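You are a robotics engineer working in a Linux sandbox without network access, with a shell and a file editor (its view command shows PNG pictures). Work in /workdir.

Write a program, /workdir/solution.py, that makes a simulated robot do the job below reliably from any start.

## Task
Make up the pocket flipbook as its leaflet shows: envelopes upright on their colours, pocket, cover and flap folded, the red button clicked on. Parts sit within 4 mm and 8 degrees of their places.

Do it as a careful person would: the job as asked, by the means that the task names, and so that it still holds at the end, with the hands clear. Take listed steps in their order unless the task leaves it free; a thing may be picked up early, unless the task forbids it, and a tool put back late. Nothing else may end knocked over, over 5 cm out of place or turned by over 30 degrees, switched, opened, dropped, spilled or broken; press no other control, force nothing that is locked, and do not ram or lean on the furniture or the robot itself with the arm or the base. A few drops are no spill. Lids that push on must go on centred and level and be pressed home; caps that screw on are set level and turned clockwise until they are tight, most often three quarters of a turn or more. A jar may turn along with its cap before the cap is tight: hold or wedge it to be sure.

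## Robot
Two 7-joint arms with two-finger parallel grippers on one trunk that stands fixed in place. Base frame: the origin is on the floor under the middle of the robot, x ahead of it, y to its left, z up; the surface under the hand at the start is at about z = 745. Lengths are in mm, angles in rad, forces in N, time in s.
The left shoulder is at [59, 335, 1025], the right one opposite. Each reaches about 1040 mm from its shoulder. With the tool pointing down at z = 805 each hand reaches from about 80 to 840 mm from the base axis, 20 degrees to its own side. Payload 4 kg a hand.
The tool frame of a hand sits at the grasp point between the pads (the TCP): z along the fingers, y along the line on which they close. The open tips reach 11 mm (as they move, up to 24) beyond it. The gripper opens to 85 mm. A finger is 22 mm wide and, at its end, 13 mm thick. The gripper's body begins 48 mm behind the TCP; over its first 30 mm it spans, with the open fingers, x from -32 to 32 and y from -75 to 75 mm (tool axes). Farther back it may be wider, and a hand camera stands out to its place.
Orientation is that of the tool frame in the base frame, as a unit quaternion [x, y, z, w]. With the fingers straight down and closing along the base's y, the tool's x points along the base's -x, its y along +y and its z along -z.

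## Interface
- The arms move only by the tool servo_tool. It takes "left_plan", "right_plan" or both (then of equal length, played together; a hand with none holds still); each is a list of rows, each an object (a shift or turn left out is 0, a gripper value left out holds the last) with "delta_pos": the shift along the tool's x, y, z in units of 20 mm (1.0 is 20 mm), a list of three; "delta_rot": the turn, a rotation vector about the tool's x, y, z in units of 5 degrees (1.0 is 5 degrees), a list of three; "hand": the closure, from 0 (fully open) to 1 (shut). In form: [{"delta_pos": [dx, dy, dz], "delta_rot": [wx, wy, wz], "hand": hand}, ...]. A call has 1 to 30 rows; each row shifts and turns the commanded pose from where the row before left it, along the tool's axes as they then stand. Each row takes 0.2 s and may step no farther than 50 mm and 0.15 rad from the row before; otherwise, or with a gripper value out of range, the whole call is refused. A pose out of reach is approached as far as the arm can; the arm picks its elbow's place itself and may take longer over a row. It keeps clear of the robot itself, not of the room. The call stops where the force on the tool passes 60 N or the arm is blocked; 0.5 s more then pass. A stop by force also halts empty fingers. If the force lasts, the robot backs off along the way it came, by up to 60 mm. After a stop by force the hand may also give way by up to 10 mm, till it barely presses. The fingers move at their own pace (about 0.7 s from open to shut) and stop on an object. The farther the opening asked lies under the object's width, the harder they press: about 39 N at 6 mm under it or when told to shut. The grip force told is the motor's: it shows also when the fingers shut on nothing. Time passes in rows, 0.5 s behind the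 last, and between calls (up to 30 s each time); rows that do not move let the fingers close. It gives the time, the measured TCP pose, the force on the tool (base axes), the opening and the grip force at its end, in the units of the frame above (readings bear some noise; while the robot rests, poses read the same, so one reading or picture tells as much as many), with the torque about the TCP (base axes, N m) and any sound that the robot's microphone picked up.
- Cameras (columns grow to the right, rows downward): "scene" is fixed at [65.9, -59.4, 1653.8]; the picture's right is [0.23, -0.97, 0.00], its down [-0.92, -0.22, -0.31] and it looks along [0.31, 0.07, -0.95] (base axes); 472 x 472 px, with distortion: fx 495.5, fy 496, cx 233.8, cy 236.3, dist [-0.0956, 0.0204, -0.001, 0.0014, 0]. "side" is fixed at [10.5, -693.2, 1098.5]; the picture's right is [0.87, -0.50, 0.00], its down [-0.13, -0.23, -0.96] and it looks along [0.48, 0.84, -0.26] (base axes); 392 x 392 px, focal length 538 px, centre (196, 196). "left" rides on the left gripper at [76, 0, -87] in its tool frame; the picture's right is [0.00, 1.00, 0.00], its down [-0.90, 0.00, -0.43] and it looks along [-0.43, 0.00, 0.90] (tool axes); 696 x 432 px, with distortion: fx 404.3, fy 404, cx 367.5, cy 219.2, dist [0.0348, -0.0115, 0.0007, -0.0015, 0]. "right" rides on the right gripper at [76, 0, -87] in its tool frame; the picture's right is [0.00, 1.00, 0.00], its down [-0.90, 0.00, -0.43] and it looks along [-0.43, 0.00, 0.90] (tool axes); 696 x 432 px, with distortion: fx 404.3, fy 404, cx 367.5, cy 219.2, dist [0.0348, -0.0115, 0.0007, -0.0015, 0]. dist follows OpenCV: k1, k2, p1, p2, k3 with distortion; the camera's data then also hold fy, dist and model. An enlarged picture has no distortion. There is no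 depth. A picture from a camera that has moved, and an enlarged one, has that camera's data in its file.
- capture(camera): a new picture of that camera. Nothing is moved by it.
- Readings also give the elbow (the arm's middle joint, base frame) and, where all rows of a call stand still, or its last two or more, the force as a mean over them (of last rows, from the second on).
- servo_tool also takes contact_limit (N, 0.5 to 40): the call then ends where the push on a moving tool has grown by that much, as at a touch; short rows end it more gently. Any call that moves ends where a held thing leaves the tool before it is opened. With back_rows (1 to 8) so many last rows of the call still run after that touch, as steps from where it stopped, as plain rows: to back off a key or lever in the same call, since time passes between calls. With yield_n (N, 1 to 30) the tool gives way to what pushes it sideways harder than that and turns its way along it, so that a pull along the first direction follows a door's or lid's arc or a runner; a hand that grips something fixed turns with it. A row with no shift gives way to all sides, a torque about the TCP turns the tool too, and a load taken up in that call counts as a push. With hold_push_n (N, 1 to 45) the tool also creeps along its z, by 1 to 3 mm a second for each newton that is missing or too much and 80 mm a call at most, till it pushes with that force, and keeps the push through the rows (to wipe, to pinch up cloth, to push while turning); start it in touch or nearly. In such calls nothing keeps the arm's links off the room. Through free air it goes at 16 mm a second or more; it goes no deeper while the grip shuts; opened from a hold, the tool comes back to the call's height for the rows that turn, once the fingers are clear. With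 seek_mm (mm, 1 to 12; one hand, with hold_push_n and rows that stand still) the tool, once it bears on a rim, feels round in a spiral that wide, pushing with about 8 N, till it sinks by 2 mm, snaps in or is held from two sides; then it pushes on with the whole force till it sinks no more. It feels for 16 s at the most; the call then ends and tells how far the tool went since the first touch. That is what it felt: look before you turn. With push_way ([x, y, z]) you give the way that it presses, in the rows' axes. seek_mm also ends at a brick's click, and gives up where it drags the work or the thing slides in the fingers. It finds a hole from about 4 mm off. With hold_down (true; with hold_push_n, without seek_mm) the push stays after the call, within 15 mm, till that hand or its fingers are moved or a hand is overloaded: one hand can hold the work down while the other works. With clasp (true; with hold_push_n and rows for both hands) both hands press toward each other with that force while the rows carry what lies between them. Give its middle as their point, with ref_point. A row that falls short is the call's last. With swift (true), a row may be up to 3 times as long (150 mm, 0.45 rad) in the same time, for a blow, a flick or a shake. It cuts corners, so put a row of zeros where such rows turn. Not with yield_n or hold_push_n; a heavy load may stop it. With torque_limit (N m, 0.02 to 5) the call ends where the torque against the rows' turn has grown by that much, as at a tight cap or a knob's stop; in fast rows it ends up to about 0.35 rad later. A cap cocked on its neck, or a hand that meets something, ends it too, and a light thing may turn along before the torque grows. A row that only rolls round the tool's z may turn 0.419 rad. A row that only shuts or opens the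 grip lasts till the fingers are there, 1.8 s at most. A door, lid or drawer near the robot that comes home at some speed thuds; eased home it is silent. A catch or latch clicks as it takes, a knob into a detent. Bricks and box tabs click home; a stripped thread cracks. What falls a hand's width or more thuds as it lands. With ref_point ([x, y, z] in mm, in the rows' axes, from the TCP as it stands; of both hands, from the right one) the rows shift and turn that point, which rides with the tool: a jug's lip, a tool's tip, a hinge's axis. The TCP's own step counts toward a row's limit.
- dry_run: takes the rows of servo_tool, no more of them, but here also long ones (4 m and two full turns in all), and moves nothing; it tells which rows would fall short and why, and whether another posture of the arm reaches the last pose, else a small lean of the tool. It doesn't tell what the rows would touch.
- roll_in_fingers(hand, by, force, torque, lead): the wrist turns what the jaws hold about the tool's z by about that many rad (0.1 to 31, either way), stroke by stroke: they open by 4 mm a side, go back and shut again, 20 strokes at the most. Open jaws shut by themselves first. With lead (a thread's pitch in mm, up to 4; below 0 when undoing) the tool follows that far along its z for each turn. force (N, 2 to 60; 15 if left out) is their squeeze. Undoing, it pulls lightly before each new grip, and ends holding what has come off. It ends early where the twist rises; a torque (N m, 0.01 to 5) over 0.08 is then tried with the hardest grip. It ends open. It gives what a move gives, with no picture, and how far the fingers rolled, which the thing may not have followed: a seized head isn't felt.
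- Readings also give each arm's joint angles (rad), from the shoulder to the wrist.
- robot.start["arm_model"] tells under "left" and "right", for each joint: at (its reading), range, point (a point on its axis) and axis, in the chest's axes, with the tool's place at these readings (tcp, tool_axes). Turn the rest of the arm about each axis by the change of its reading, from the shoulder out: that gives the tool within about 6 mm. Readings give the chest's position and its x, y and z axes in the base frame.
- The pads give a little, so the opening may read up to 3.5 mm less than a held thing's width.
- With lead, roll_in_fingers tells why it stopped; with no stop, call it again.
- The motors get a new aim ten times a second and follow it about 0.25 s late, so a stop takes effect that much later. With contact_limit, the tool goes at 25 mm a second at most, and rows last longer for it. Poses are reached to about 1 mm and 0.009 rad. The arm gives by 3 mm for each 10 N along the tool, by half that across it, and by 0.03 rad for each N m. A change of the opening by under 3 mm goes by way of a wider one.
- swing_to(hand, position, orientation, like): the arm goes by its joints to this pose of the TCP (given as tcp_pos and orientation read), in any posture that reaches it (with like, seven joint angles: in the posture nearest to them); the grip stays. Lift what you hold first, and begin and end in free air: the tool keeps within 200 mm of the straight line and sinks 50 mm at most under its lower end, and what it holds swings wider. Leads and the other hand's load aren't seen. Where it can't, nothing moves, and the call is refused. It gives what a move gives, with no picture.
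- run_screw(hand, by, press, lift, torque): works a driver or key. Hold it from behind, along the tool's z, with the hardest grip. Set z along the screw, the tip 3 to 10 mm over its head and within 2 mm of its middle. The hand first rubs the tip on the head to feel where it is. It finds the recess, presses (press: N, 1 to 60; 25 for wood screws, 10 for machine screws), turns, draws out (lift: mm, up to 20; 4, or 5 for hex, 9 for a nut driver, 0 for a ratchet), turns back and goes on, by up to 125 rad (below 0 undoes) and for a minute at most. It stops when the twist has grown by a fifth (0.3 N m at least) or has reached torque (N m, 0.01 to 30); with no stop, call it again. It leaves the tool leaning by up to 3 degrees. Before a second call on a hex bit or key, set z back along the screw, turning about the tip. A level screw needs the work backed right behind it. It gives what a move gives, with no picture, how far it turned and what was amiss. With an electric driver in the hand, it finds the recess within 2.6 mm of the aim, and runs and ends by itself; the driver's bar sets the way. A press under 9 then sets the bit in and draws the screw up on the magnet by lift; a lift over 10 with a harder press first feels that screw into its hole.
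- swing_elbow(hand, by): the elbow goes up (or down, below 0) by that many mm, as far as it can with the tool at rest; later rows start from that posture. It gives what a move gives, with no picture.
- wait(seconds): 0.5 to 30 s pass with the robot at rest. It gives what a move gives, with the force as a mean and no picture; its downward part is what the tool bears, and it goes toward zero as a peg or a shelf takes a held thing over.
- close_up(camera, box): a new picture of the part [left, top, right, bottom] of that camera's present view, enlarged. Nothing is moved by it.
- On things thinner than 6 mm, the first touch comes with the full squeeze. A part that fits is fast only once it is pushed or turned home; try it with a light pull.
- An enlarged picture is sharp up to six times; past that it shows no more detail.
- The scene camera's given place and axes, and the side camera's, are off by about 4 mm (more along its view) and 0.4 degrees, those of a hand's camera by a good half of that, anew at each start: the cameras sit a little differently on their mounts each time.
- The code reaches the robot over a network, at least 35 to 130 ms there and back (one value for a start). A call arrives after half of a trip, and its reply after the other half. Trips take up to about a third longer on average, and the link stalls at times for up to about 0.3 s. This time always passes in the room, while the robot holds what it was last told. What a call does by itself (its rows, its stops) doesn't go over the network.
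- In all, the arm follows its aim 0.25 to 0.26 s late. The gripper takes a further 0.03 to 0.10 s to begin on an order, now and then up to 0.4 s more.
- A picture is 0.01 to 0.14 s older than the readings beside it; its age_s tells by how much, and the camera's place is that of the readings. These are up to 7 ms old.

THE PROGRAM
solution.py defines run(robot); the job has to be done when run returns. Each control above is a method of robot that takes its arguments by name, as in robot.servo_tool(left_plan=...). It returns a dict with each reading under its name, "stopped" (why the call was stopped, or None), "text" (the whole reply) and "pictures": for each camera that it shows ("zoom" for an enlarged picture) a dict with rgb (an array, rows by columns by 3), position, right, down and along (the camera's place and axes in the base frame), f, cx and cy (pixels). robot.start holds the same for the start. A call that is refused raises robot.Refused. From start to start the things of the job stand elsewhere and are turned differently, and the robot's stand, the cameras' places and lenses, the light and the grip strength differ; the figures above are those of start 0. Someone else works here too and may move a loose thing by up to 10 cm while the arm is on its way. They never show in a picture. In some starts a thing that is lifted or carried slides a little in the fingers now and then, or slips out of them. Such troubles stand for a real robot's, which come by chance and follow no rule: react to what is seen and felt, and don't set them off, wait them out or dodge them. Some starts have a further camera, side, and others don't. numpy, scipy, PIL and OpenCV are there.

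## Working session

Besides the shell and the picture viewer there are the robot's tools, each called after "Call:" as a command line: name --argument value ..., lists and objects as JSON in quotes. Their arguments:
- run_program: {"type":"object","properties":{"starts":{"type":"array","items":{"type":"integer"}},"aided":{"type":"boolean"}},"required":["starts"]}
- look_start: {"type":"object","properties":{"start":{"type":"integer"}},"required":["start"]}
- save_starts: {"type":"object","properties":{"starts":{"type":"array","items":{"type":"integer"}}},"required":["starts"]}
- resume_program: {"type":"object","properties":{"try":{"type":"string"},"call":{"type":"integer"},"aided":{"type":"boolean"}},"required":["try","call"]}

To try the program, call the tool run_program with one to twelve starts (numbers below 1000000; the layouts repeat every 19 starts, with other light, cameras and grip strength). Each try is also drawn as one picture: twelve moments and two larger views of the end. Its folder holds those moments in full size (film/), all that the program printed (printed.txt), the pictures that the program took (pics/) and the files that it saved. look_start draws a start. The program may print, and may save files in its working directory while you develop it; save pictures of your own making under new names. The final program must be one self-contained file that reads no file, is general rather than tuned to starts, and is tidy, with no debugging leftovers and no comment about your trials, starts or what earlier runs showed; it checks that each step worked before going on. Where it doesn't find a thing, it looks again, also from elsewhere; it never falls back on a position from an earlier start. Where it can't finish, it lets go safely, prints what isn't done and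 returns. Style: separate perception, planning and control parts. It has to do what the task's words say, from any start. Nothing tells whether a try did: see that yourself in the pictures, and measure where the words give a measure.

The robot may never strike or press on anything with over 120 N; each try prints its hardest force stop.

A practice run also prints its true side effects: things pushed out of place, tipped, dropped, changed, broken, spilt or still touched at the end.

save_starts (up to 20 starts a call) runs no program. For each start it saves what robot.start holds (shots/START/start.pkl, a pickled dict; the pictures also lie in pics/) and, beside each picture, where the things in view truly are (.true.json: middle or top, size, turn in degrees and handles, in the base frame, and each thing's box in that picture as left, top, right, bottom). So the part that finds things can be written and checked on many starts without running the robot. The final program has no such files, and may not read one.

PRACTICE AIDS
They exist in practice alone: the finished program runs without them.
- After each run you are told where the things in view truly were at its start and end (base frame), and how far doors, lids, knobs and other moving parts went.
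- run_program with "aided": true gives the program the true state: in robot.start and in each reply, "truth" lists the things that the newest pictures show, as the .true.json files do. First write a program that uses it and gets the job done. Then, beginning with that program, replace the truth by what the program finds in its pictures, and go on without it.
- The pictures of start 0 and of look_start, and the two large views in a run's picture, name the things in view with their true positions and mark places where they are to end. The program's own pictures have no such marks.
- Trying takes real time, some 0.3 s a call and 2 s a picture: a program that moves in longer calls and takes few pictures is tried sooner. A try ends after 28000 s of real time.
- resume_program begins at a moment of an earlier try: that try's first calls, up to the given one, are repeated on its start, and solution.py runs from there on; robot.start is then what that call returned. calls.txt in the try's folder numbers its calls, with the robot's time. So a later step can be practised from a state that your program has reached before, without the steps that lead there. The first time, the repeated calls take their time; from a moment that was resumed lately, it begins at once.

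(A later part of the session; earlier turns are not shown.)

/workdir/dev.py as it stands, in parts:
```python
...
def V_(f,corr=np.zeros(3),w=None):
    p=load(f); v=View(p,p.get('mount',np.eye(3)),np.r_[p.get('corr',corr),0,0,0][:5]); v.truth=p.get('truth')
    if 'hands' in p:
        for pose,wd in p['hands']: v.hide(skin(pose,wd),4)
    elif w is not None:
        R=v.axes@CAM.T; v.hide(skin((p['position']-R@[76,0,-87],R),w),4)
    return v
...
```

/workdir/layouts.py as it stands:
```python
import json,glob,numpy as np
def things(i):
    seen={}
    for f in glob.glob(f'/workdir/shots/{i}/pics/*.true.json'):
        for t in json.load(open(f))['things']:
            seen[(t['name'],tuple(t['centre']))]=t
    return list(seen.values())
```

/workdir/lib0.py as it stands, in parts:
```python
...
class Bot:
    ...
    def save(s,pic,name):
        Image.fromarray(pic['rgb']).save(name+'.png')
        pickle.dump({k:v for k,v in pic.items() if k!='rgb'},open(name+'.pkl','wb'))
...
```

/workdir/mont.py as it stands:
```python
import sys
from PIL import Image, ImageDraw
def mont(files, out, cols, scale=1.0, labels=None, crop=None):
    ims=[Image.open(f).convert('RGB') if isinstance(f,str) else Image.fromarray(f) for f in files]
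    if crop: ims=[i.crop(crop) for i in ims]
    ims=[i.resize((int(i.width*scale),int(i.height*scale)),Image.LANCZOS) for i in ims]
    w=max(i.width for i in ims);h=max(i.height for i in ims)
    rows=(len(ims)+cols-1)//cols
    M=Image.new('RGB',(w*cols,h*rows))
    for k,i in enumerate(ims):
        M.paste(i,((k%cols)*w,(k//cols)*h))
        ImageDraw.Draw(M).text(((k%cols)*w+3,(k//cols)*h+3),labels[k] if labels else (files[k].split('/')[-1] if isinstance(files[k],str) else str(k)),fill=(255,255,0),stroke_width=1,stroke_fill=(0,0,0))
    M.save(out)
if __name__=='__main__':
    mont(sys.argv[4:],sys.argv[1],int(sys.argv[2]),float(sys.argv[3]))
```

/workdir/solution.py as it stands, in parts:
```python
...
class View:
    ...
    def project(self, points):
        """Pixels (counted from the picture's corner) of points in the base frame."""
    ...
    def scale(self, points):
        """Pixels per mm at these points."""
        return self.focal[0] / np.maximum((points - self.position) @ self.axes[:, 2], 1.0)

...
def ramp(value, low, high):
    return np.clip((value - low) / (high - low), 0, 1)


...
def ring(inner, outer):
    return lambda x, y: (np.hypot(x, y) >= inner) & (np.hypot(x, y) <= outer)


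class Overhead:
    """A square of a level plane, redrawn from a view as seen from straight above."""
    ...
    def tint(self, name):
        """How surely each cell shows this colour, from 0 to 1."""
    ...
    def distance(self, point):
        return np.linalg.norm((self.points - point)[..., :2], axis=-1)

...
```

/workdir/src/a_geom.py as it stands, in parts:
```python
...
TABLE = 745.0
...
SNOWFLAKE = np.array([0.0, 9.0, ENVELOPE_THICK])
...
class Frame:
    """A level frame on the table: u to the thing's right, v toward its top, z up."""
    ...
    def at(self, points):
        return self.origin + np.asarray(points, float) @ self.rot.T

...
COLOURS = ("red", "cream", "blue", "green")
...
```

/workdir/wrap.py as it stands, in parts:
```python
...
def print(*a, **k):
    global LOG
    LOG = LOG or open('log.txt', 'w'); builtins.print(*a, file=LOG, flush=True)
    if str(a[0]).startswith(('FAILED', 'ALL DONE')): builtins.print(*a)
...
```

```bash
cd /workdir; cat ov.py; ls runs | tail -30; ls runs/059_start63 | head -80; cat mock.py | head -80
```

```text
exec(open('/workdir/dev.py').read())
def truth_book(v):
    t=[t for t in v.truth if t['name']=='scored flipbook']; return Frame(*t[0]['centre'][:2],t[0]['yaw']) if t else None
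def draw(v,pts,col,im=None):
    im=v.rgb.astype(np.uint8).copy() if im is None else im
    for p in v.project(np.atleast_2d(pts)): cv2.circle(im,(int(p[0]*16-8),int(p[1]*16-8)),14,col,-1,cv2.LINE_AA,4)
    return im
def state(run,k):
    S=pickle.load(open(glob.glob(f'/workdir/runs/{run}*/state{k}.pkl')[0],'rb')); fr=lambda t:t and Frame(*t); bl=lambda B:[(fr(b[0]),*b[1:]) for b in B]
    r=Room(); r.leaflet,r.rests,r.kit,r.table=fr(S['leaflet']),bl(S['rests']),bl(S['kit']),S['table']
    M={h:Kinematics(S['start']['arm_model'][h],np.array(S['start']['chest position'])) for h in HANDS}
    return S,Planner(M,r),fr(S['book']),{k:fr(v) for k,v in S['things'].items()},{h:np.array(S['rd'][h+'_joint angles']) for h in HANDS}
053_start33
053_start34
053_start36
053_start37
053_start38
054_start33
055_start22
055_start40
055_start42
055_start46
055_start47
055_start49
055_start51
055_start52
055_start55
055_start56
056_start22
056_start55
056_start57
056_start58
056_start59
056_start60
057_start57
058_start57
059_start61
059_start62
059_start63
059_start64
059_start65
059_start66
calls.txt
film.png
i127_failed_side.png
i128_failed_scene.png
log.txt
printed.txt
solution.py
state0.pkl
state1.pkl
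state2.pkl
state3.pkl
v003_scene.pkl
v003_scene.png
v005_left.pkl
v005_left.png
v007_left.pkl
v007_left.png
v009_left.pkl
v009_left.png
v012_right.pkl
v012_right.png
v014_right.pkl
v014_right.png
v016_right.pkl
v016_right.png
v018_scene.pkl
v018_scene.png
v020_left.pkl
v020_left.png
v022_left.pkl
v022_left.png
v025_right.pkl
v025_right.png
v027_right.pkl
v027_right.png
v029_right.pkl
v029_right.png
v032_right.pkl
v032_right.png
v034_right.pkl
v034_right.png
v048_left.pkl
v048_left.png
v051_left.pkl
v051_left.png
v056_left.pkl
v056_left.png
v059_left.pkl
v059_left.png
v061_left.pkl
v061_left.png
v067_left.pkl
v067_left.png
v069_left.pkl
v069_left.png
v075_left.pkl
v075_left.png
v083_left.pkl
v083_left.png
v085_left.pkl
v085_left.png
v097_left.pkl
v097_left.png
v100_left.pkl
v100_left.png
v102_scene.pkl
v102_scene.png
v104_left.pkl
v104_left.png
v106_left.pkl
v106_left.png
v109_left.pkl
v109_left.png
v111_left.pkl
v111_left.png
v114_left.pkl
v114_left.png
v116_left.pkl
v116_left.png
v119_left.pkl
"""kinematic dry run of the whole job: mock.py seed layouts..."""
exec(open('t11.py').read().split("if __name__")[0])
import sys
from multiprocessing import Pool
class Rob:
    class Refused(Exception): pass
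    def __init__(r,start): r.start=start
def setq(a,q):
    p,R=a.model.forward(q)[:2]; n=a.name
    a.readings.update({n+'_tcp_pos':p,n+'_orientation':Rotation.from_matrix(R).as_quat(),n+'_joint angles':q})
def moveto(a,pose):
    q=a.joints; p0,R0=a.pos,a.rot; sp=Rotation.from_matrix(R0.T@pose[1]).as_rotvec(); n=int(max(np.linalg.norm(pose[0]-p0)/25,np.linalg.norm(sp)/.15))+1
    for k in range(1,n+1): q=a.model.refined(q,(p0+(pose[0]-p0)*k/n,R0@Rotation.from_rotvec(sp*k/n).as_matrix()))
    setq(a,q); a.aim,a.aim_rot=pose
    e=min((q-a.model.range[:,0]).min(),(a.model.range[:,1]-q).min())
    if e<-0.05: W.append(f'{STEP[:9]}:{a.name[0]} limit j{np.argmin(np.minimum(q-a.model.range[:,0],a.model.range[:,1]-q))+1} {e:.2f}')
def follow(a,way,width=None,**k):
    for p in way: moveto(a,p)
    if width is not None: a.grip(width)
    return False
Arm.follow=follow
Arm.settle=lambda a,pose,**k: moveto(a,pose)
Arm.grip=lambda a,w: a.readings.update({a.name+'_gripper_width':max(w,4)})
Arm.touch=lambda a,by,*r: (moveto(a,(a.aim+by*0.4,a.aim_rot)),setattr(a,'clicked',True),True)[2]
Arm.press=lambda a,f,way=None,along=(),turned=0,**k: len(along) and moveto(a,(a.aim+along[-1],turn(UP,turned)@a.aim_rot))
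Arm.holds=lambda a,w: True
def swing(a,pose,q): setq(a,q); a.aim,a.aim_rot=pose; N[0]+=1; return True
Arm.swing=swing
class FV:
    free=np.ones(1)
    def hide(s,*a): pass
Eyes.view=lambda *a,**k: FV()
Finder.see=Finder.see_book=Finder.still_there=lambda *a: True
Job.envelope_offset=lambda *a:0; Job.seat=lambda *a:True
find_snowflake=lambda *a:None; find_pin=lambda v,n,r:n; measure_button=lambda v,g,**k:g
shows_book_shut=shows_pocket_folded=lambda *a:True
def one(arg):
    global W,N,STEP
    seed,i=arg; rng=np.random.default_rng(seed*100+i); W=[];N=[0]; STEP='survey'
    l,r=room(i); J=Job(Rob(pickle.load(open(f'shots/{i}/start.pkl','rb')))); F=J.finder
    F.book=l['book']; F.things={n:l[n] for n in LABELS}; J.room.leaflet=r.leaflet.moved(*rng.normal(0,2*(seed>0),2)); t=time.time()
    if seed>0:
        while True:
            b=Frame(*(l['button'].origin+rng.uniform(30,100)*heading(rng.uniform(0,360)))[:2],0)
            if r.gap(b.at([[0,0,3]]),open_book_blocks(l['book'])+envelope_blocks([l[c] for c in COLOURS])+r.kit)>14 and r.overhang(b.origin)<30: break
        F.things['button']=b
    b0=F.things['button']
    try:
        for a in J.body.arms.values(): J.body.park(a)
        for a in J.body.arms.values():
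            for p in calibration_poses(a.model.outward,0): J.body.travel(a,[F.book.pose(p)],FULL_OPEN)
            J.body.park(a)
        for n in LABELS: F.find(n)
        J.room.furnish(F.book,[F.things[c] for c in COLOURS],F.things['button'])
        for STEP,f in J.steps()[1:]: f()
        o='ok'
    except Failed as e: o=f'FAILED {STEP}: {e}'
    return f"{seed}/{i} {o} swings {N[0]} btn {np.round(l['book'].local(b0.origin)[:2])}->{np.round(F.book.local(F.things['button'].origin)[:2])} {time.time()-t:.0f}s {sorted(set(W))[-4:]}"
cv2.setNumThreads(1)
with Pool(2) as P:
    for o in P.imap(one,[(int(sys.argv[1]),int(i)) for i in sys.argv[2:] or range(19)]): print(o,flush=True)
```

View /workdir/runs/059_start63/v100_right.png

```text
The path /workdir/runs/059_start63/v100_right.png does not exist. Please provide a valid path.
```

```bash
cd /workdir; cat dev.py; python mont.py view/m.png 2 1 runs/059_start63/v097_left.png runs/059_start63/v100_left.png runs/059_start63/v104_left.png runs/059_start63/v106_left.png; sed -n 1,200p runs/059_start63/log.txt | tail -40 | cut -c1-170
```

```text
import glob,pickle,json,os,time
from PIL import Image
exec(''.join(open(f).read() for f in sorted(glob.glob('/workdir/src/[a-f]_*.py'))))
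np.set_printoptions(precision=2,suppress=True,linewidth=170)
from layouts import things
from mont import mont
def load(n):
    p=pickle.load(open(n+'.pkl','rb')); p['rgb']=np.array(Image.open(n+'.png').convert('RGB')); return p
SHOTS=sorted(int(os.path.basename(d)) for d in glob.glob('/workdir/shots/*'))
def shot(i,cam): return pickle.load(open(f'/workdir/shots/{i}/start.pkl','rb'))['pictures'][cam]
LAYT={}
def layout(i):
    i%=19
    if i in LAYT: return LAYT[i]
    T={}
    for k in SHOTS:
        if k%19==i:
            for t in things(k): T[t['name'],tuple(np.round(np.array(t['centre'])/4))]=t
    for f in glob.glob('/workdir/runs/*/out_*.pkl')+glob.glob('/workdir/runs/*/scene.pkl'):
        if int(f.split('start')[1].split('/')[0])%19==i:
            for t in pickle.load(open(f,'rb'))['truth'] or []: T[t['name'],tuple(np.round(np.array(t['centre'])/4))]=t
    T=list(T.values()); fr=lambda t,h=0:Frame(*t['centre'][:2],t['yaw'],h); o={}
    o['book']=fr([t for t in T if t['name']=='scored flipbook'][0])
    env=sorted([t for t in T if 'hook' in t['name']],key=lambda t:-t['centre'][1])
    env=[t for k,t in enumerate(env) if all(np.linalg.norm(np.array(t['centre'])-e['centre'])>10 for e in env[:k])]
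    for pair,names in((env[:2],('cream','red')),(env[2:],('green','blue'))):
        for t,n in zip(sorted(pair,key=lambda t:t['centre'][0]),names): o[n]=fr(t,13)
    o['button']=fr([t for t in T if 'button' in t['name']][0])
    l=[t for t in T if t['name']=='pocket flipbook leaflet']; o['leaflet']=fr(l[0]).moved(0,-96.5) if l else None
    o['all']=T; LAYT[i]=o; return o
CAM=np.array([[0,1,0],[-.902,0,-.431],[-.431,0,.902]]).T
def V_(f,corr=np.zeros(3),w=None):
    p=load(f); v=View(p,p.get('mount',np.eye(3)),np.r_[p.get('corr',corr),0,0,0][:5]); v.truth=p.get('truth')
    if 'hands' in p:
        for pose,wd in p['hands']: v.hide(skin(pose,wd),4)
    elif w is not None:
        R=v.axes@CAM.T; v.hide(skin((p['position']-R@[76,0,-87],R),w),4)
    return v
def fm(F): return f'({F.origin[0]:.1f},{F.origin[1]:.1f},{F.yaw:.1f})'
   snowflake [ 0.2 -0.5  0. ]
 72 lay_envelope<put_envelope l touch True [-93.4  32.2   1.4] F [-1. -1.  1.] w61.9/15
 73 release<lay_envelope l grip  [-93.4  32.2   3.5] F [-0.  0.  0.] w69.2/0
 75 book True (452.0,88.1,-67.4,h0) 1.3 err [ 1.1 -0.4] 0.4
   snowflake [0.8 1.  0. ]
 offset 1.3
 76 press_envelope<put_envelope l grip  [-92.8  32.2  42.4] F [ 0. -0.  0.] w0.1/19
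 78 press_envelope<put_envelope l touch True [-93.1  31.3   4.1] F [-1.  0.  1.] w0.1/21
 79 press_envelope<put_envelope l press  [-93.   31.3   3.8] F [-1. -0.  8.] w0.1/21
== 3 the cream envelope @call 80 t=168
 81 travel<reach_for l grip  [-93.3  31.   57.3] F [ 1. -0.  0.] w73.1/0
 83 see cream True (348.7,293.1,-92.6,h13) err [-0.9  0.2] -0.4
   snowflake [-0.5 -0.2  0. ]
 91 take<put_envelope l grip  [-229.7  -16.3   11.2] F [ 0. -1.  0.] w61.7/15
  >> 93 servo_tool stopped in row 8 (left hand): the held thing left the tool; the commanded pose is now the measured one ['stopped in row 8 (left hand): the held thing l
 95 travel<reach_for l grip  [-50.1 -31.2  54.4] F [ 0.  0. -1.] w73.9/0
 97 see cream False (403.9,123.4,-67.4,h0) err [-9.1  0.6] -0.6
 98 travel<view_of l grip  [-51.3 -31.   81.3] F [-1.  0. -0.] w84.9/0
 100 see cream False (403.9,123.4,-67.4,h0) err [-9.1  0.6] -0.6
 104 see cream False (497.0,90.6,-66.0,h0) err [-76.8 -70.8] -2.0
 106 see cream True (489.8,92.6,-67.5,h3) err [-70.5 -66.8] -0.5
 107 travel<reach_for l grip  [ 14.2  42.4 134.2] F [-0.  0.  0.] w74.0/0
 109 see cream True (489.9,89.8,-67.5,h3) err [-73.  -66.1] -0.5
   snowflake False
 111 NOT still there cream
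 111 TAKE FAILED cream 0 [12.5 35.4 24.4] [-0.1 -0.1  0.4]
 114 see cream True (489.9,90.0,-67.5,h3) err [-72.8 -66.1] -0.5
   snowflake False
 116 NOT still there cream
 116 TAKE FAILED cream 0 [12.5 35.3 25.2] [-0.4 -1.5 -0.6]
 119 see cream True (489.6,89.7,-67.5,h3) err [-72.9 -65.7] -0.5
   snowflake False
 121 NOT still there cream
 121 TAKE FAILED cream 0 [12.9 35.4 25.1] [-0.7  0.4  0. ]
 124 see cream True (489.8,89.7,-67.5,h3) err [-73.  -65.9] -0.5
   snowflake [-1.  6.  0.]
 126 NOT still there cream
 126 TAKE FAILED cream 0 [12.2 35.3 24.3] [-0.4 -0.1 -0.5]
FAILED the cream envelope the cream envelope did not come to lie on its colour
   # failed g0 p20 s-2 c4 w0 f22 [ 1.1 -0.4] 0.4 0
```

View /workdir/view/m.png

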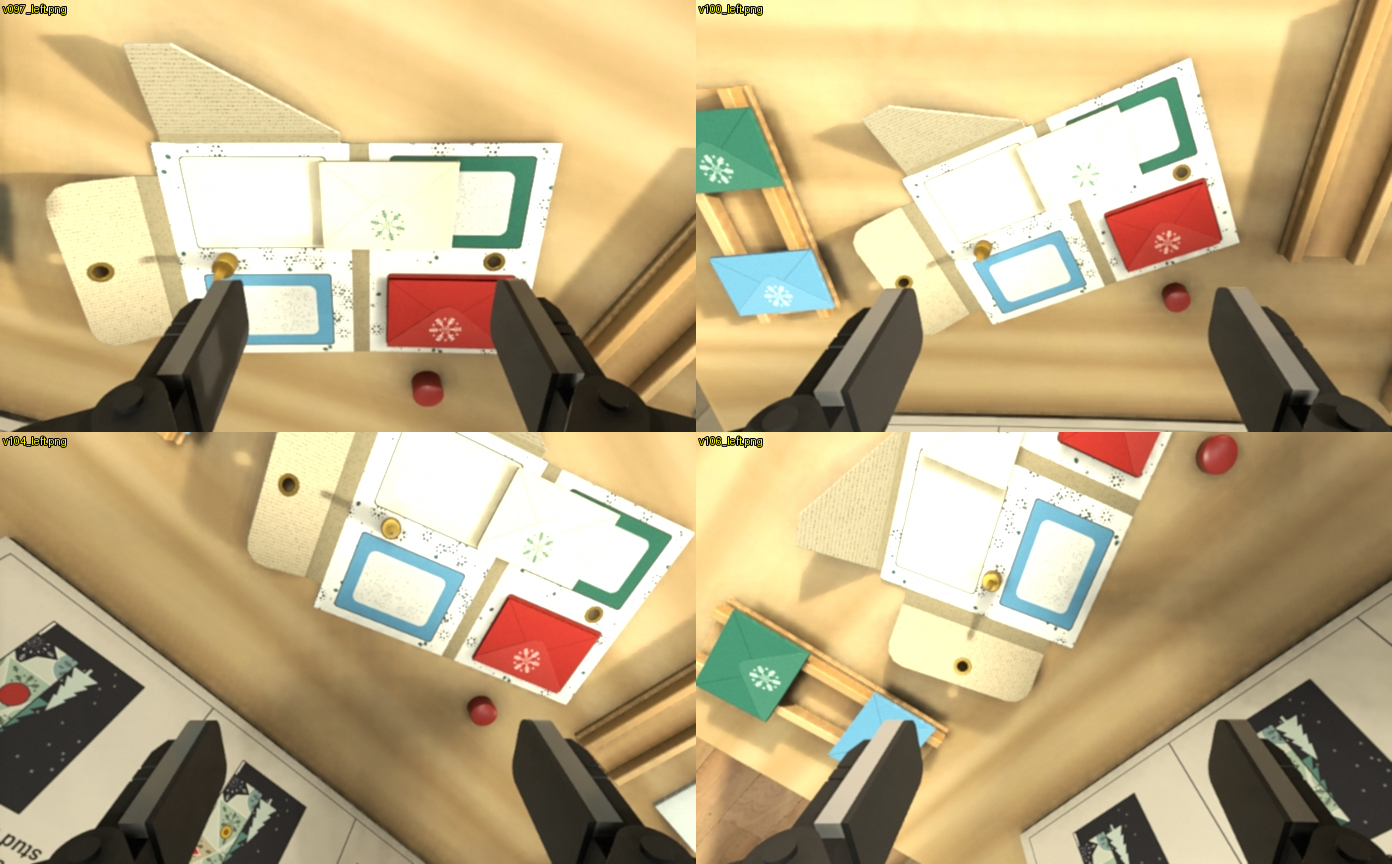

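```bash
cd /workdir; cat > t18.py <<'EOF'
exec(open('ov.py').read())
import sys
ims=[]
for f in ['059_start63/v085_left','059_start63/v097_left','059_start63/v100_left','059_start63/v104_left','059_start63/v069_left','059_start63/v061_left']:
    v=V_('runs/'+f)
    T=[t for t in v.truth if 'hook' in t['name']]
    t=min(T,key=lambda t:np.linalg.norm(v.project(np.array(t['centre'],float))-v.size/2))
    F=Frame(*t['centre'][:2],t['yaw'],t['centre'][2]-745-1.5)
    print(f,t)
    g=np.arange(-36,36,.2); X,Y=np.meshgrid(g,-g); P=F.at(np.stack([X,Y,X*0+3],-1))
    grid=(v.project(P)-.5).astype(np.float32); ims.append(cv2.remap(v.rgb,grid,None,cv2.INTER_CUBIC).clip(0,255).astype(np.uint8))
Image.fromarray(np.vstack([np.hstack(ims[:3]),np.hstack(ims[3:])])).save('view/m.png')
EOF
python t18.py
```

```text
059_start63/v085_left {'name': 'hook-backed envelope', 'centre': [349.0, 294.0, 759.0], 'size': [62.0, 44.0, 3.0], 'yaw': -93.0, 'tilt': 0, 'foot_top_z': [758.0, 761.0]}
059_start63/v097_left {'name': 'hook-backed envelope', 'centre': [401.0, 132.0, 749.0], 'size': [62.0, 44.0, 3.0], 'yaw': -68.0, 'tilt': 1, 'foot_top_z': [747.0, 750.0]}
059_start63/v100_left {'name': 'hook-backed envelope', 'centre': [401.0, 132.0, 749.0], 'size': [62.0, 44.0, 3.0], 'yaw': -68.0, 'tilt': 1, 'foot_top_z': [747.0, 750.0]}
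059_start63/v104_left {'name': 'hook-backed envelope', 'centre': [447.0, 185.0, 749.0], 'size': [62.0, 44.0, 3.0], 'yaw': -68.0, 'tilt': 2, 'foot_top_z': [747.0, 751.0]}
059_start63/v069_left {'name': 'hook-backed envelope', 'centre': [444.0, 184.0, 764.0], 'size': [62.0, 44.0, 3.0], 'yaw': -68.0, 'tilt': 0, 'foot_top_z': [763.0, 766.0]}
059_start63/v061_left {'name': 'hook-backed envelope', 'centre': [435.0, 290.0, 759.0], 'size': [62.0, 44.0, 3.0], 'yaw': -93.0, 'tilt': 0, 'foot_top_z': [758.0, 761.0]}
```

View /workdir/view/m.png

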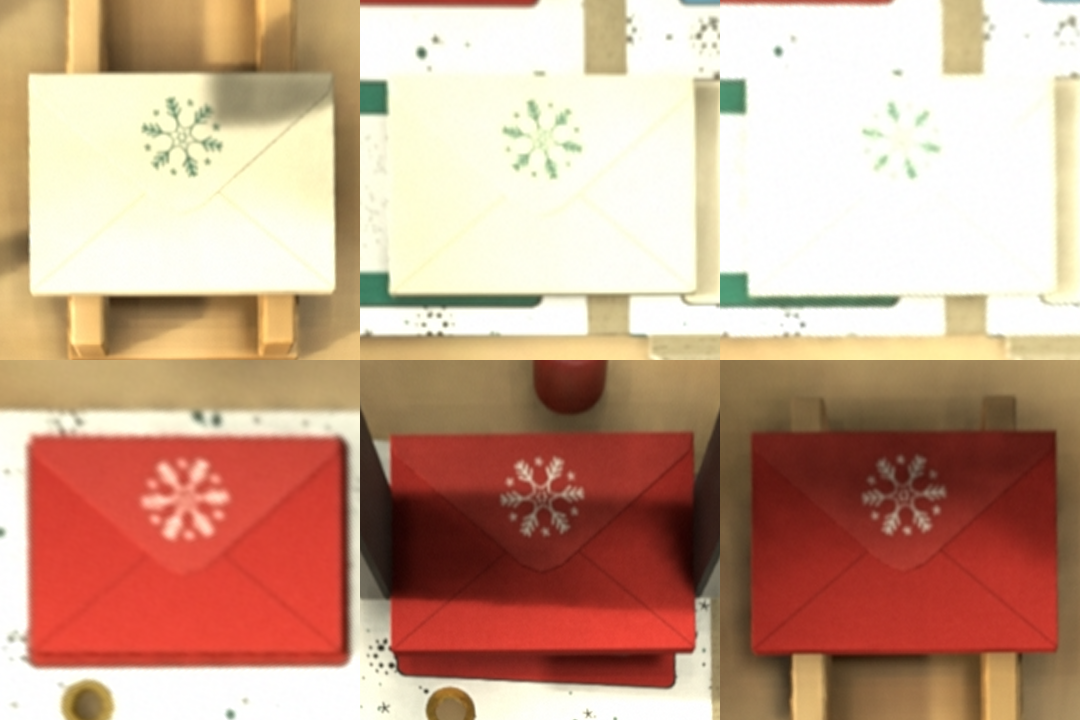

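```bash
cd /workdir; cp -r src old/src_059; cat ed.py; cat exp_g.py | head -30; cat build.py; cat > t19.py <<'EOF'
# snowflake score statistics on saved views
exec(open('ov.py').read())
import sys
def scores_of(view, colour, middle, reach):
    over = Overhead(view, middle, middle[2] - TABLE, reach + 16, 0.4)
    level = (over.red if colour in ("blue", "green") else -over.red).astype(np.float32)
    level = cv2.GaussianBlur(level, (0, 0), 0.8)
    strokes = cv2.morphologyEx(level, cv2.MORPH_TOPHAT, cv2.getStructuringElement(cv2.MORPH_ELLIPSE, (13, 13)))
    strokes = (ramp(strokes, 0.02, 0.07 if colour == "cream" else 0.14) * over.seen).astype(np.float32)
    x, y = np.meshgrid(*[np.arange(-32, 33) * over.cell] * 2)
    flake, around = ring(3, 8.3)(x, y), ring(9.3, 12)(x, y)
    old = cv2.filter2D(strokes, -1, flake / flake.sum() - around / around.sum())
    six = np.hypot(*(cv2.filter2D(strokes, -1, flake * wave(6 * np.arctan2(y, x)) / flake.sum()) for wave in (np.cos, np.sin)))
    tints = {c: cv2.filter2D(over.tint(c), -1, around / around.sum()) for c in ('red', 'blue', 'green')}
    own = tints[colour] if colour != 'cream' else 1 - sum(tints.values())
    return over, old, six, own
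rng = np.random.default_rng(0)
files = sorted(glob.glob('runs/05[569]_*/v*_left.png') + glob.glob('runs/05[569]_*/v*_right.png')); rng.shuffle(files)
R = []
for f in files[:260]:
    v = V_(f[:-4])
    if v.size[0] != 696 or not v.truth: continue
    mid = v.position + v.axes[:, 2] * (v.position[2] - 750) / -v.axes[2, 2]
    T = [t for t in v.truth if 'hook' in t['name']]
    S = [Frame(*t['centre'][:2], t['yaw'], t['centre'][2] - 746.5).at(SNOWFLAKE) for t in T]
    S0 = [v.position + (s - v.position) * (750 - v.position[2]) / (s - v.position)[2] for s in S]
    for colour in COLOURS:
        over, old, six, own = scores_of(v, colour, mid, 90)
        near = sum((over.distance(s) < 12) for s in S0) + np.zeros(old.shape) > 0
        for nm, sc in (('old', old), ('new', np.minimum(old, six))):
            s2 = np.where(near | (own < 0.5), -1, sc); k = np.unravel_index(s2.argmax(), s2.shape); R.append(('F', nm, colour, s2[k], f, old[k], six[k]))
            for s, s0 in zip(S, S0):
                m = over.distance(s0) < 4
                if m.any() and s[2] < 763 and over.seen[over.distance(s0) < 13].all() and (over.distance(s0) < 13).sum() > 3200 and own[m].mean() > 0.5:
                    s2 = np.where(m, sc, -1); k = np.unravel_index(s2.argmax(), s2.shape); R.append(('T', nm, colour, s2[k], f, old[k], six[k], v.scale(s)))
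pickle.dump(R, open('view/snow.pkl', 'wb'))
for nm in ('old', 'new'):
    for c in COLOURS:
        t = np.array([r[3] for r in R if r[:3] == ('T', nm, c)]); f = np.array([r[3] for r in R if r[:3] == ('F', nm, c)])
        print(nm, c, len(t), 'true', np.round(np.percentile(t, [0, 2, 10, 50]), 3).tolist(), 'false', np.round(np.percentile(f, [50, 90, 98, 100]), 3).tolist())
EOF
time python t19.py
```

```text
def sub(f,*pairs):
    f='/workdir/'+f; s=open(f).read()
    for a,b in zip(pairs[::2],pairs[1::2]):
        assert s.count(a)==1,(f,a,s.count(a)); s=s.replace(a,b)
    open(f,'w').write(s)
def between(f,a,b,new):
    f='/workdir/'+f; s=open(f).read(); i=s.index(a); j=s.index(b,i+1) if b else len(s); open(f,'w').write(s[:i]+new+s[j:])

def experiment(J):
    J.finder.find_book(); book, right, left = J.book, J.right, J.left
    WATCH.append('experiment')
    J.body.approach(J.body.make_way("left"), book.pose(BOOK_HOLD), 0, above=12)
    left.hold(22, 20)
    J.body.approach(right, book.pose(POCKET_START), 0, J.way([POCKET_HOLD, FLAP_HOLD]))
    right.settle(book.pose(POCKET_START), step=4)
    right.touch(16 * book.v, 2, 1)
    right.press(2.5, book.v, POCKET.arc(20, 50, 3) @ book.rot.T, lead=2)
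    A = tool(75, 12, 0)
    right.follow(J.way([POCKET_SWEEP[0], pressing([POCKET_SIDE, -81, 3], A)]), step=5)
    right.touch(-6 * UP, 1.5, 1)
    right.press(3, book.v, lead=6)
    right.press(7, book.v, lead=2)
    for k in range(4):
        right.press(7, book.v, [2 * UP], step=1, lead=0)
    right.follow(J.way(POCKET_SWEEP[2:]), step=5)
    right.hold(25)
    info('held')
    right.shift(20 * UP, step=3); info('free')
    J.let_go()
"""build.py final | dev [first=K from=RUN last=K watch=a,b exp=file]"""
import sys,glob,base64,pickle,re
src=''.join(open(f).read() for f in sorted(glob.glob('/workdir/src/[a-f]_*.py')))
src=re.sub(r'\n{4,}','\n\n\n',src)
o=dict(a.split('=') for a in sys.argv[2:])
if sys.argv[1]=='dev':
    first=int(o.get('first',0)); st=''
    if 'from' in o:
        f=glob.glob(f"/workdir/runs/{o['from']}*/state{first}.pkl")[0]; b=open(f,'rb').read(); st=base64.b64encode(b).decode(); print('resume',f.split('/')[3],'call',pickle.loads(b)['n'])
    src+=f"\nFIRST={first};LAST={int(o.get('last',99))};WATCH={o.get('watch','').split(',')!r};STATE={st!r}\n"+open('/workdir/wrap.py').read()
    if 'exp' in o: src+=open(o['exp']).read()
compile(src,'solution.py','exec'); open('/workdir/solution.py','w').write(src)
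old red 65 true [0.638, 0.673, 0.702, 0.743] false [0.043, 0.164, 0.227, 0.295]
old cream 93 true [-0.003, -0.0, 0.022, 0.365] false [0.216, 0.275, 0.417, 0.472]
old blue 53 true [0.322, 0.391, 0.453, 0.518] false [0.001, 0.101, 0.155, 0.203]
old green 47 true [0.499, 0.599, 0.641, 0.679] false [0.005, 0.137, 0.215, 0.242]
new red 65 true [0.115, 0.116, 0.126, 0.141] false [0.024, 0.067, 0.086, 0.094]
new cream 93 true [-0.003, -0.0, 0.014, 0.217] false [0.078, 0.095, 0.111, 0.119]
new blue 53 true [0.187, 0.188, 0.192, 0.207] false [0.001, 0.057, 0.063, 0.093]
new green 47 true [0.135, 0.145, 0.154, 0.168] false [0.003, 0.059, 0.082, 0.095]
real	8m46.995s
user	8m13.698s
sys	0m24.409s
```

```bash
cd /workdir; nproc; cat > t19.py <<'EOF'
# snowflake score statistics on saved views
exec(open('ov.py').read())
import sys
cv2.setNumThreads(1)
x, y = np.meshgrid(*[np.arange(-24, 25) * 0.5] * 2)
arms, around, disc = (ring(*r)(x, y) for r in ((3.5, 8), (9.3, 12), (0, 12)))
def mean(a, k): return cv2.filter2D(a, -1, k / np.count_nonzero(k))
def scores_of(over, colour, tints):
    level = over.red.astype(np.float32)
    level = cv2.GaussianBlur(level, (0, 0), 0.7)
    six = np.hypot(*(mean(level, arms * wave(6 * np.arctan2(y, x))) for wave in (np.cos, np.sin)))
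    var = mean(level ** 2, disc) - mean(level, disc) ** 2
    own = tints[colour] if colour != 'cream' else 1 - sum(tints.values())
    return six / np.sqrt(np.maximum(var, 0) + 0.01 ** 2), six, own
rng = np.random.default_rng(0)
files = sorted(glob.glob('runs/05[569]_*/v*_left.png') + glob.glob('runs/05[569]_*/v*_right.png')); rng.shuffle(files)
R = []; t0 = time.time()
for f in glob.glob('runs/059_start63/v10[04]_left.png') + files[:400]:
    if time.time() - t0 > 100: break
    v = V_(f[:-4])
    if v.size[0] != 696 or not v.truth: continue
    mid = v.position + v.axes[:, 2] * (v.position[2] - 750) / -v.axes[2, 2]
    T = [t for t in v.truth if 'hook' in t['name']]
    S = [Frame(*t['centre'][:2], t['yaw'], t['centre'][2] - 746.5).at(SNOWFLAKE) for t in T]
    S0 = [v.position + (s - v.position) * (750 - v.position[2]) / (s - v.position)[2] for s in S]
    over = Overhead(v, mid, 5, 100, 0.5)
    tints = {c: mean(over.tint(c), around) for c in ('red', 'blue', 'green')}
    D = [over.distance(s) for s in S0]; near = sum(d < 12 for d in D) + np.zeros(over.red.shape) > 0
    seen = mean(over.seen.astype(np.float32), disc) > .99
    for colour in COLOURS:
        sc, six, own = scores_of(over, colour, tints)
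        s2 = np.where(near | (own < 0.5) | ~seen, -1, sc); k = np.unravel_index(s2.argmax(), s2.shape); R.append(('F', colour, s2[k], f, six[k], v.project(over.points[k])))
        for s, d in zip(S, D):
            m = d < 4
            if m.sum() > 190 and s[2] < 763 and seen[m].all() and own[m].mean() > 0.5:
                s2 = np.where(m, sc, -1); k = np.unravel_index(s2.argmax(), s2.shape); R.append(('T', colour, s2[k], f, six[k], v.project(over.points[k]), v.scale(s)))
pickle.dump(R, open('view/snow.pkl', 'wb'))
for c in COLOURS:
    t = np.array([r[2] for r in R if r[:2] == ('T', c)]); f = np.array([r[2] for r in R if r[:2] == ('F', c)])
    print(c, len(t), 'true', np.round(np.percentile(t, [0, 2, 10, 50]), 3).tolist(), 'false', np.round(np.percentile(f, [50, 90, 98, 100]), 3).tolist())
    for r in sorted([r for r in R if r[:2] == ('T', c)], key=lambda r: r[2])[:4] + sorted([r for r in R if r[:2] == ('F', c)], key=lambda r: -r[2])[:2]: print('   ', r[0], f'{r[2]:.2f}', r[3][5:], f'{r[4]:.3f}', *r[5:])
print([(r[1], round(float(r[2]), 2)) for r in R if r[0] == 'T' and '63/v10' in r[3]])
EOF
time OMP_NUM_THREADS=1 python t19.py
```

```text
2
red 46 true [0.416, 0.424, 0.461, 0.537] false [0.086, 0.189, 0.205, 0.26]
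    T 0.42 059_start63/v100_left.png 0.087 [472.01 242.3 ] 1.56703414355161
    T 0.42 059_start63/v022_left.png 0.090 [365.46 301.69] 1.526554950005455
    T 0.44 056_start57/v163_left.png 0.096 [485.92 204.9 ] 1.6050794915721776
    T 0.45 055_start49/v180_right.png 0.096 [464.7  230.85] 1.5763148641670464
    F 0.26 055_start49/v176_left.png 0.045 [267.16  46.43]
    F 0.22 059_start62/v075_left.png 0.066 [140.41  77.6 ]
cream 60 true [0.062, 0.066, 0.117, 0.636] false [0.246, 0.285, 0.341, 0.395]
    T 0.06 055_start49/v304_right.png 0.003 [314.33 130.24] 1.7639884243931074
    T 0.06 055_start46/v314_right.png 0.003 [315.93 130.19] 1.7399483884532514
    T 0.07 055_start47/v279_left.png 0.004 [316.88 122.  ] 1.7356186904687845
    T 0.08 055_start56/v294_left.png 0.004 [311.53 127.09] 1.7612626924057102
    F 0.40 055_start22/v009_left.png 0.012 [332.58 346.  ]
    F 0.36 056_start59/v025_right.png 0.006 [483.13 289.53]
blue 35 true [0.459, 0.46, 0.466, 0.544] false [0.063, 0.177, 0.196, 0.201]
    T 0.46 055_start46/v027_right.png 0.036 [370.94 307.57] 1.4828194457652484
    T 0.46 059_start65/v187_right.png 0.036 [309.68 223.54] 1.577716234918832
    T 0.46 055_start55/v183_left.png 0.037 [307.88 220.61] 1.5826792875456857
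    T 0.47 055_start22/v025_right.png 0.039 [364.12 193.6 ] 1.7512052919737606
    F 0.20 056_start60/v089_right.png 0.016 [370.63 256.61]
    F 0.20 059_start61/v123_right.png 0.016 [346.49 230.04]
green 29 true [0.428, 0.436, 0.45, 0.508] false [0.068, 0.175, 0.214, 0.268]
    T 0.43 055_start52/v126_right.png 0.062 [370.5  218.96] 2.025463359544312
    T 0.44 056_start22/v180_left.png 0.055 [362.4  279.89] 1.45432520916175
    T 0.45 056_start57/v163_left.png 0.065 [472.21 108.45] 1.7813863207884981
    T 0.45 055_start49/v180_right.png 0.065 [479.53 135.26] 1.7612003544021138
    F 0.27 059_start64/v138_right.png 0.004 [415.77 247.9 ]
    F 0.26 055_start40/v187_right.png 0.038 [546.41 115.83]
[('red', 0.42), ('cream', 0.73), ('red', 0.46)]
real	1m41.021s
user	1m35.018s
sys	0m4.577s
```

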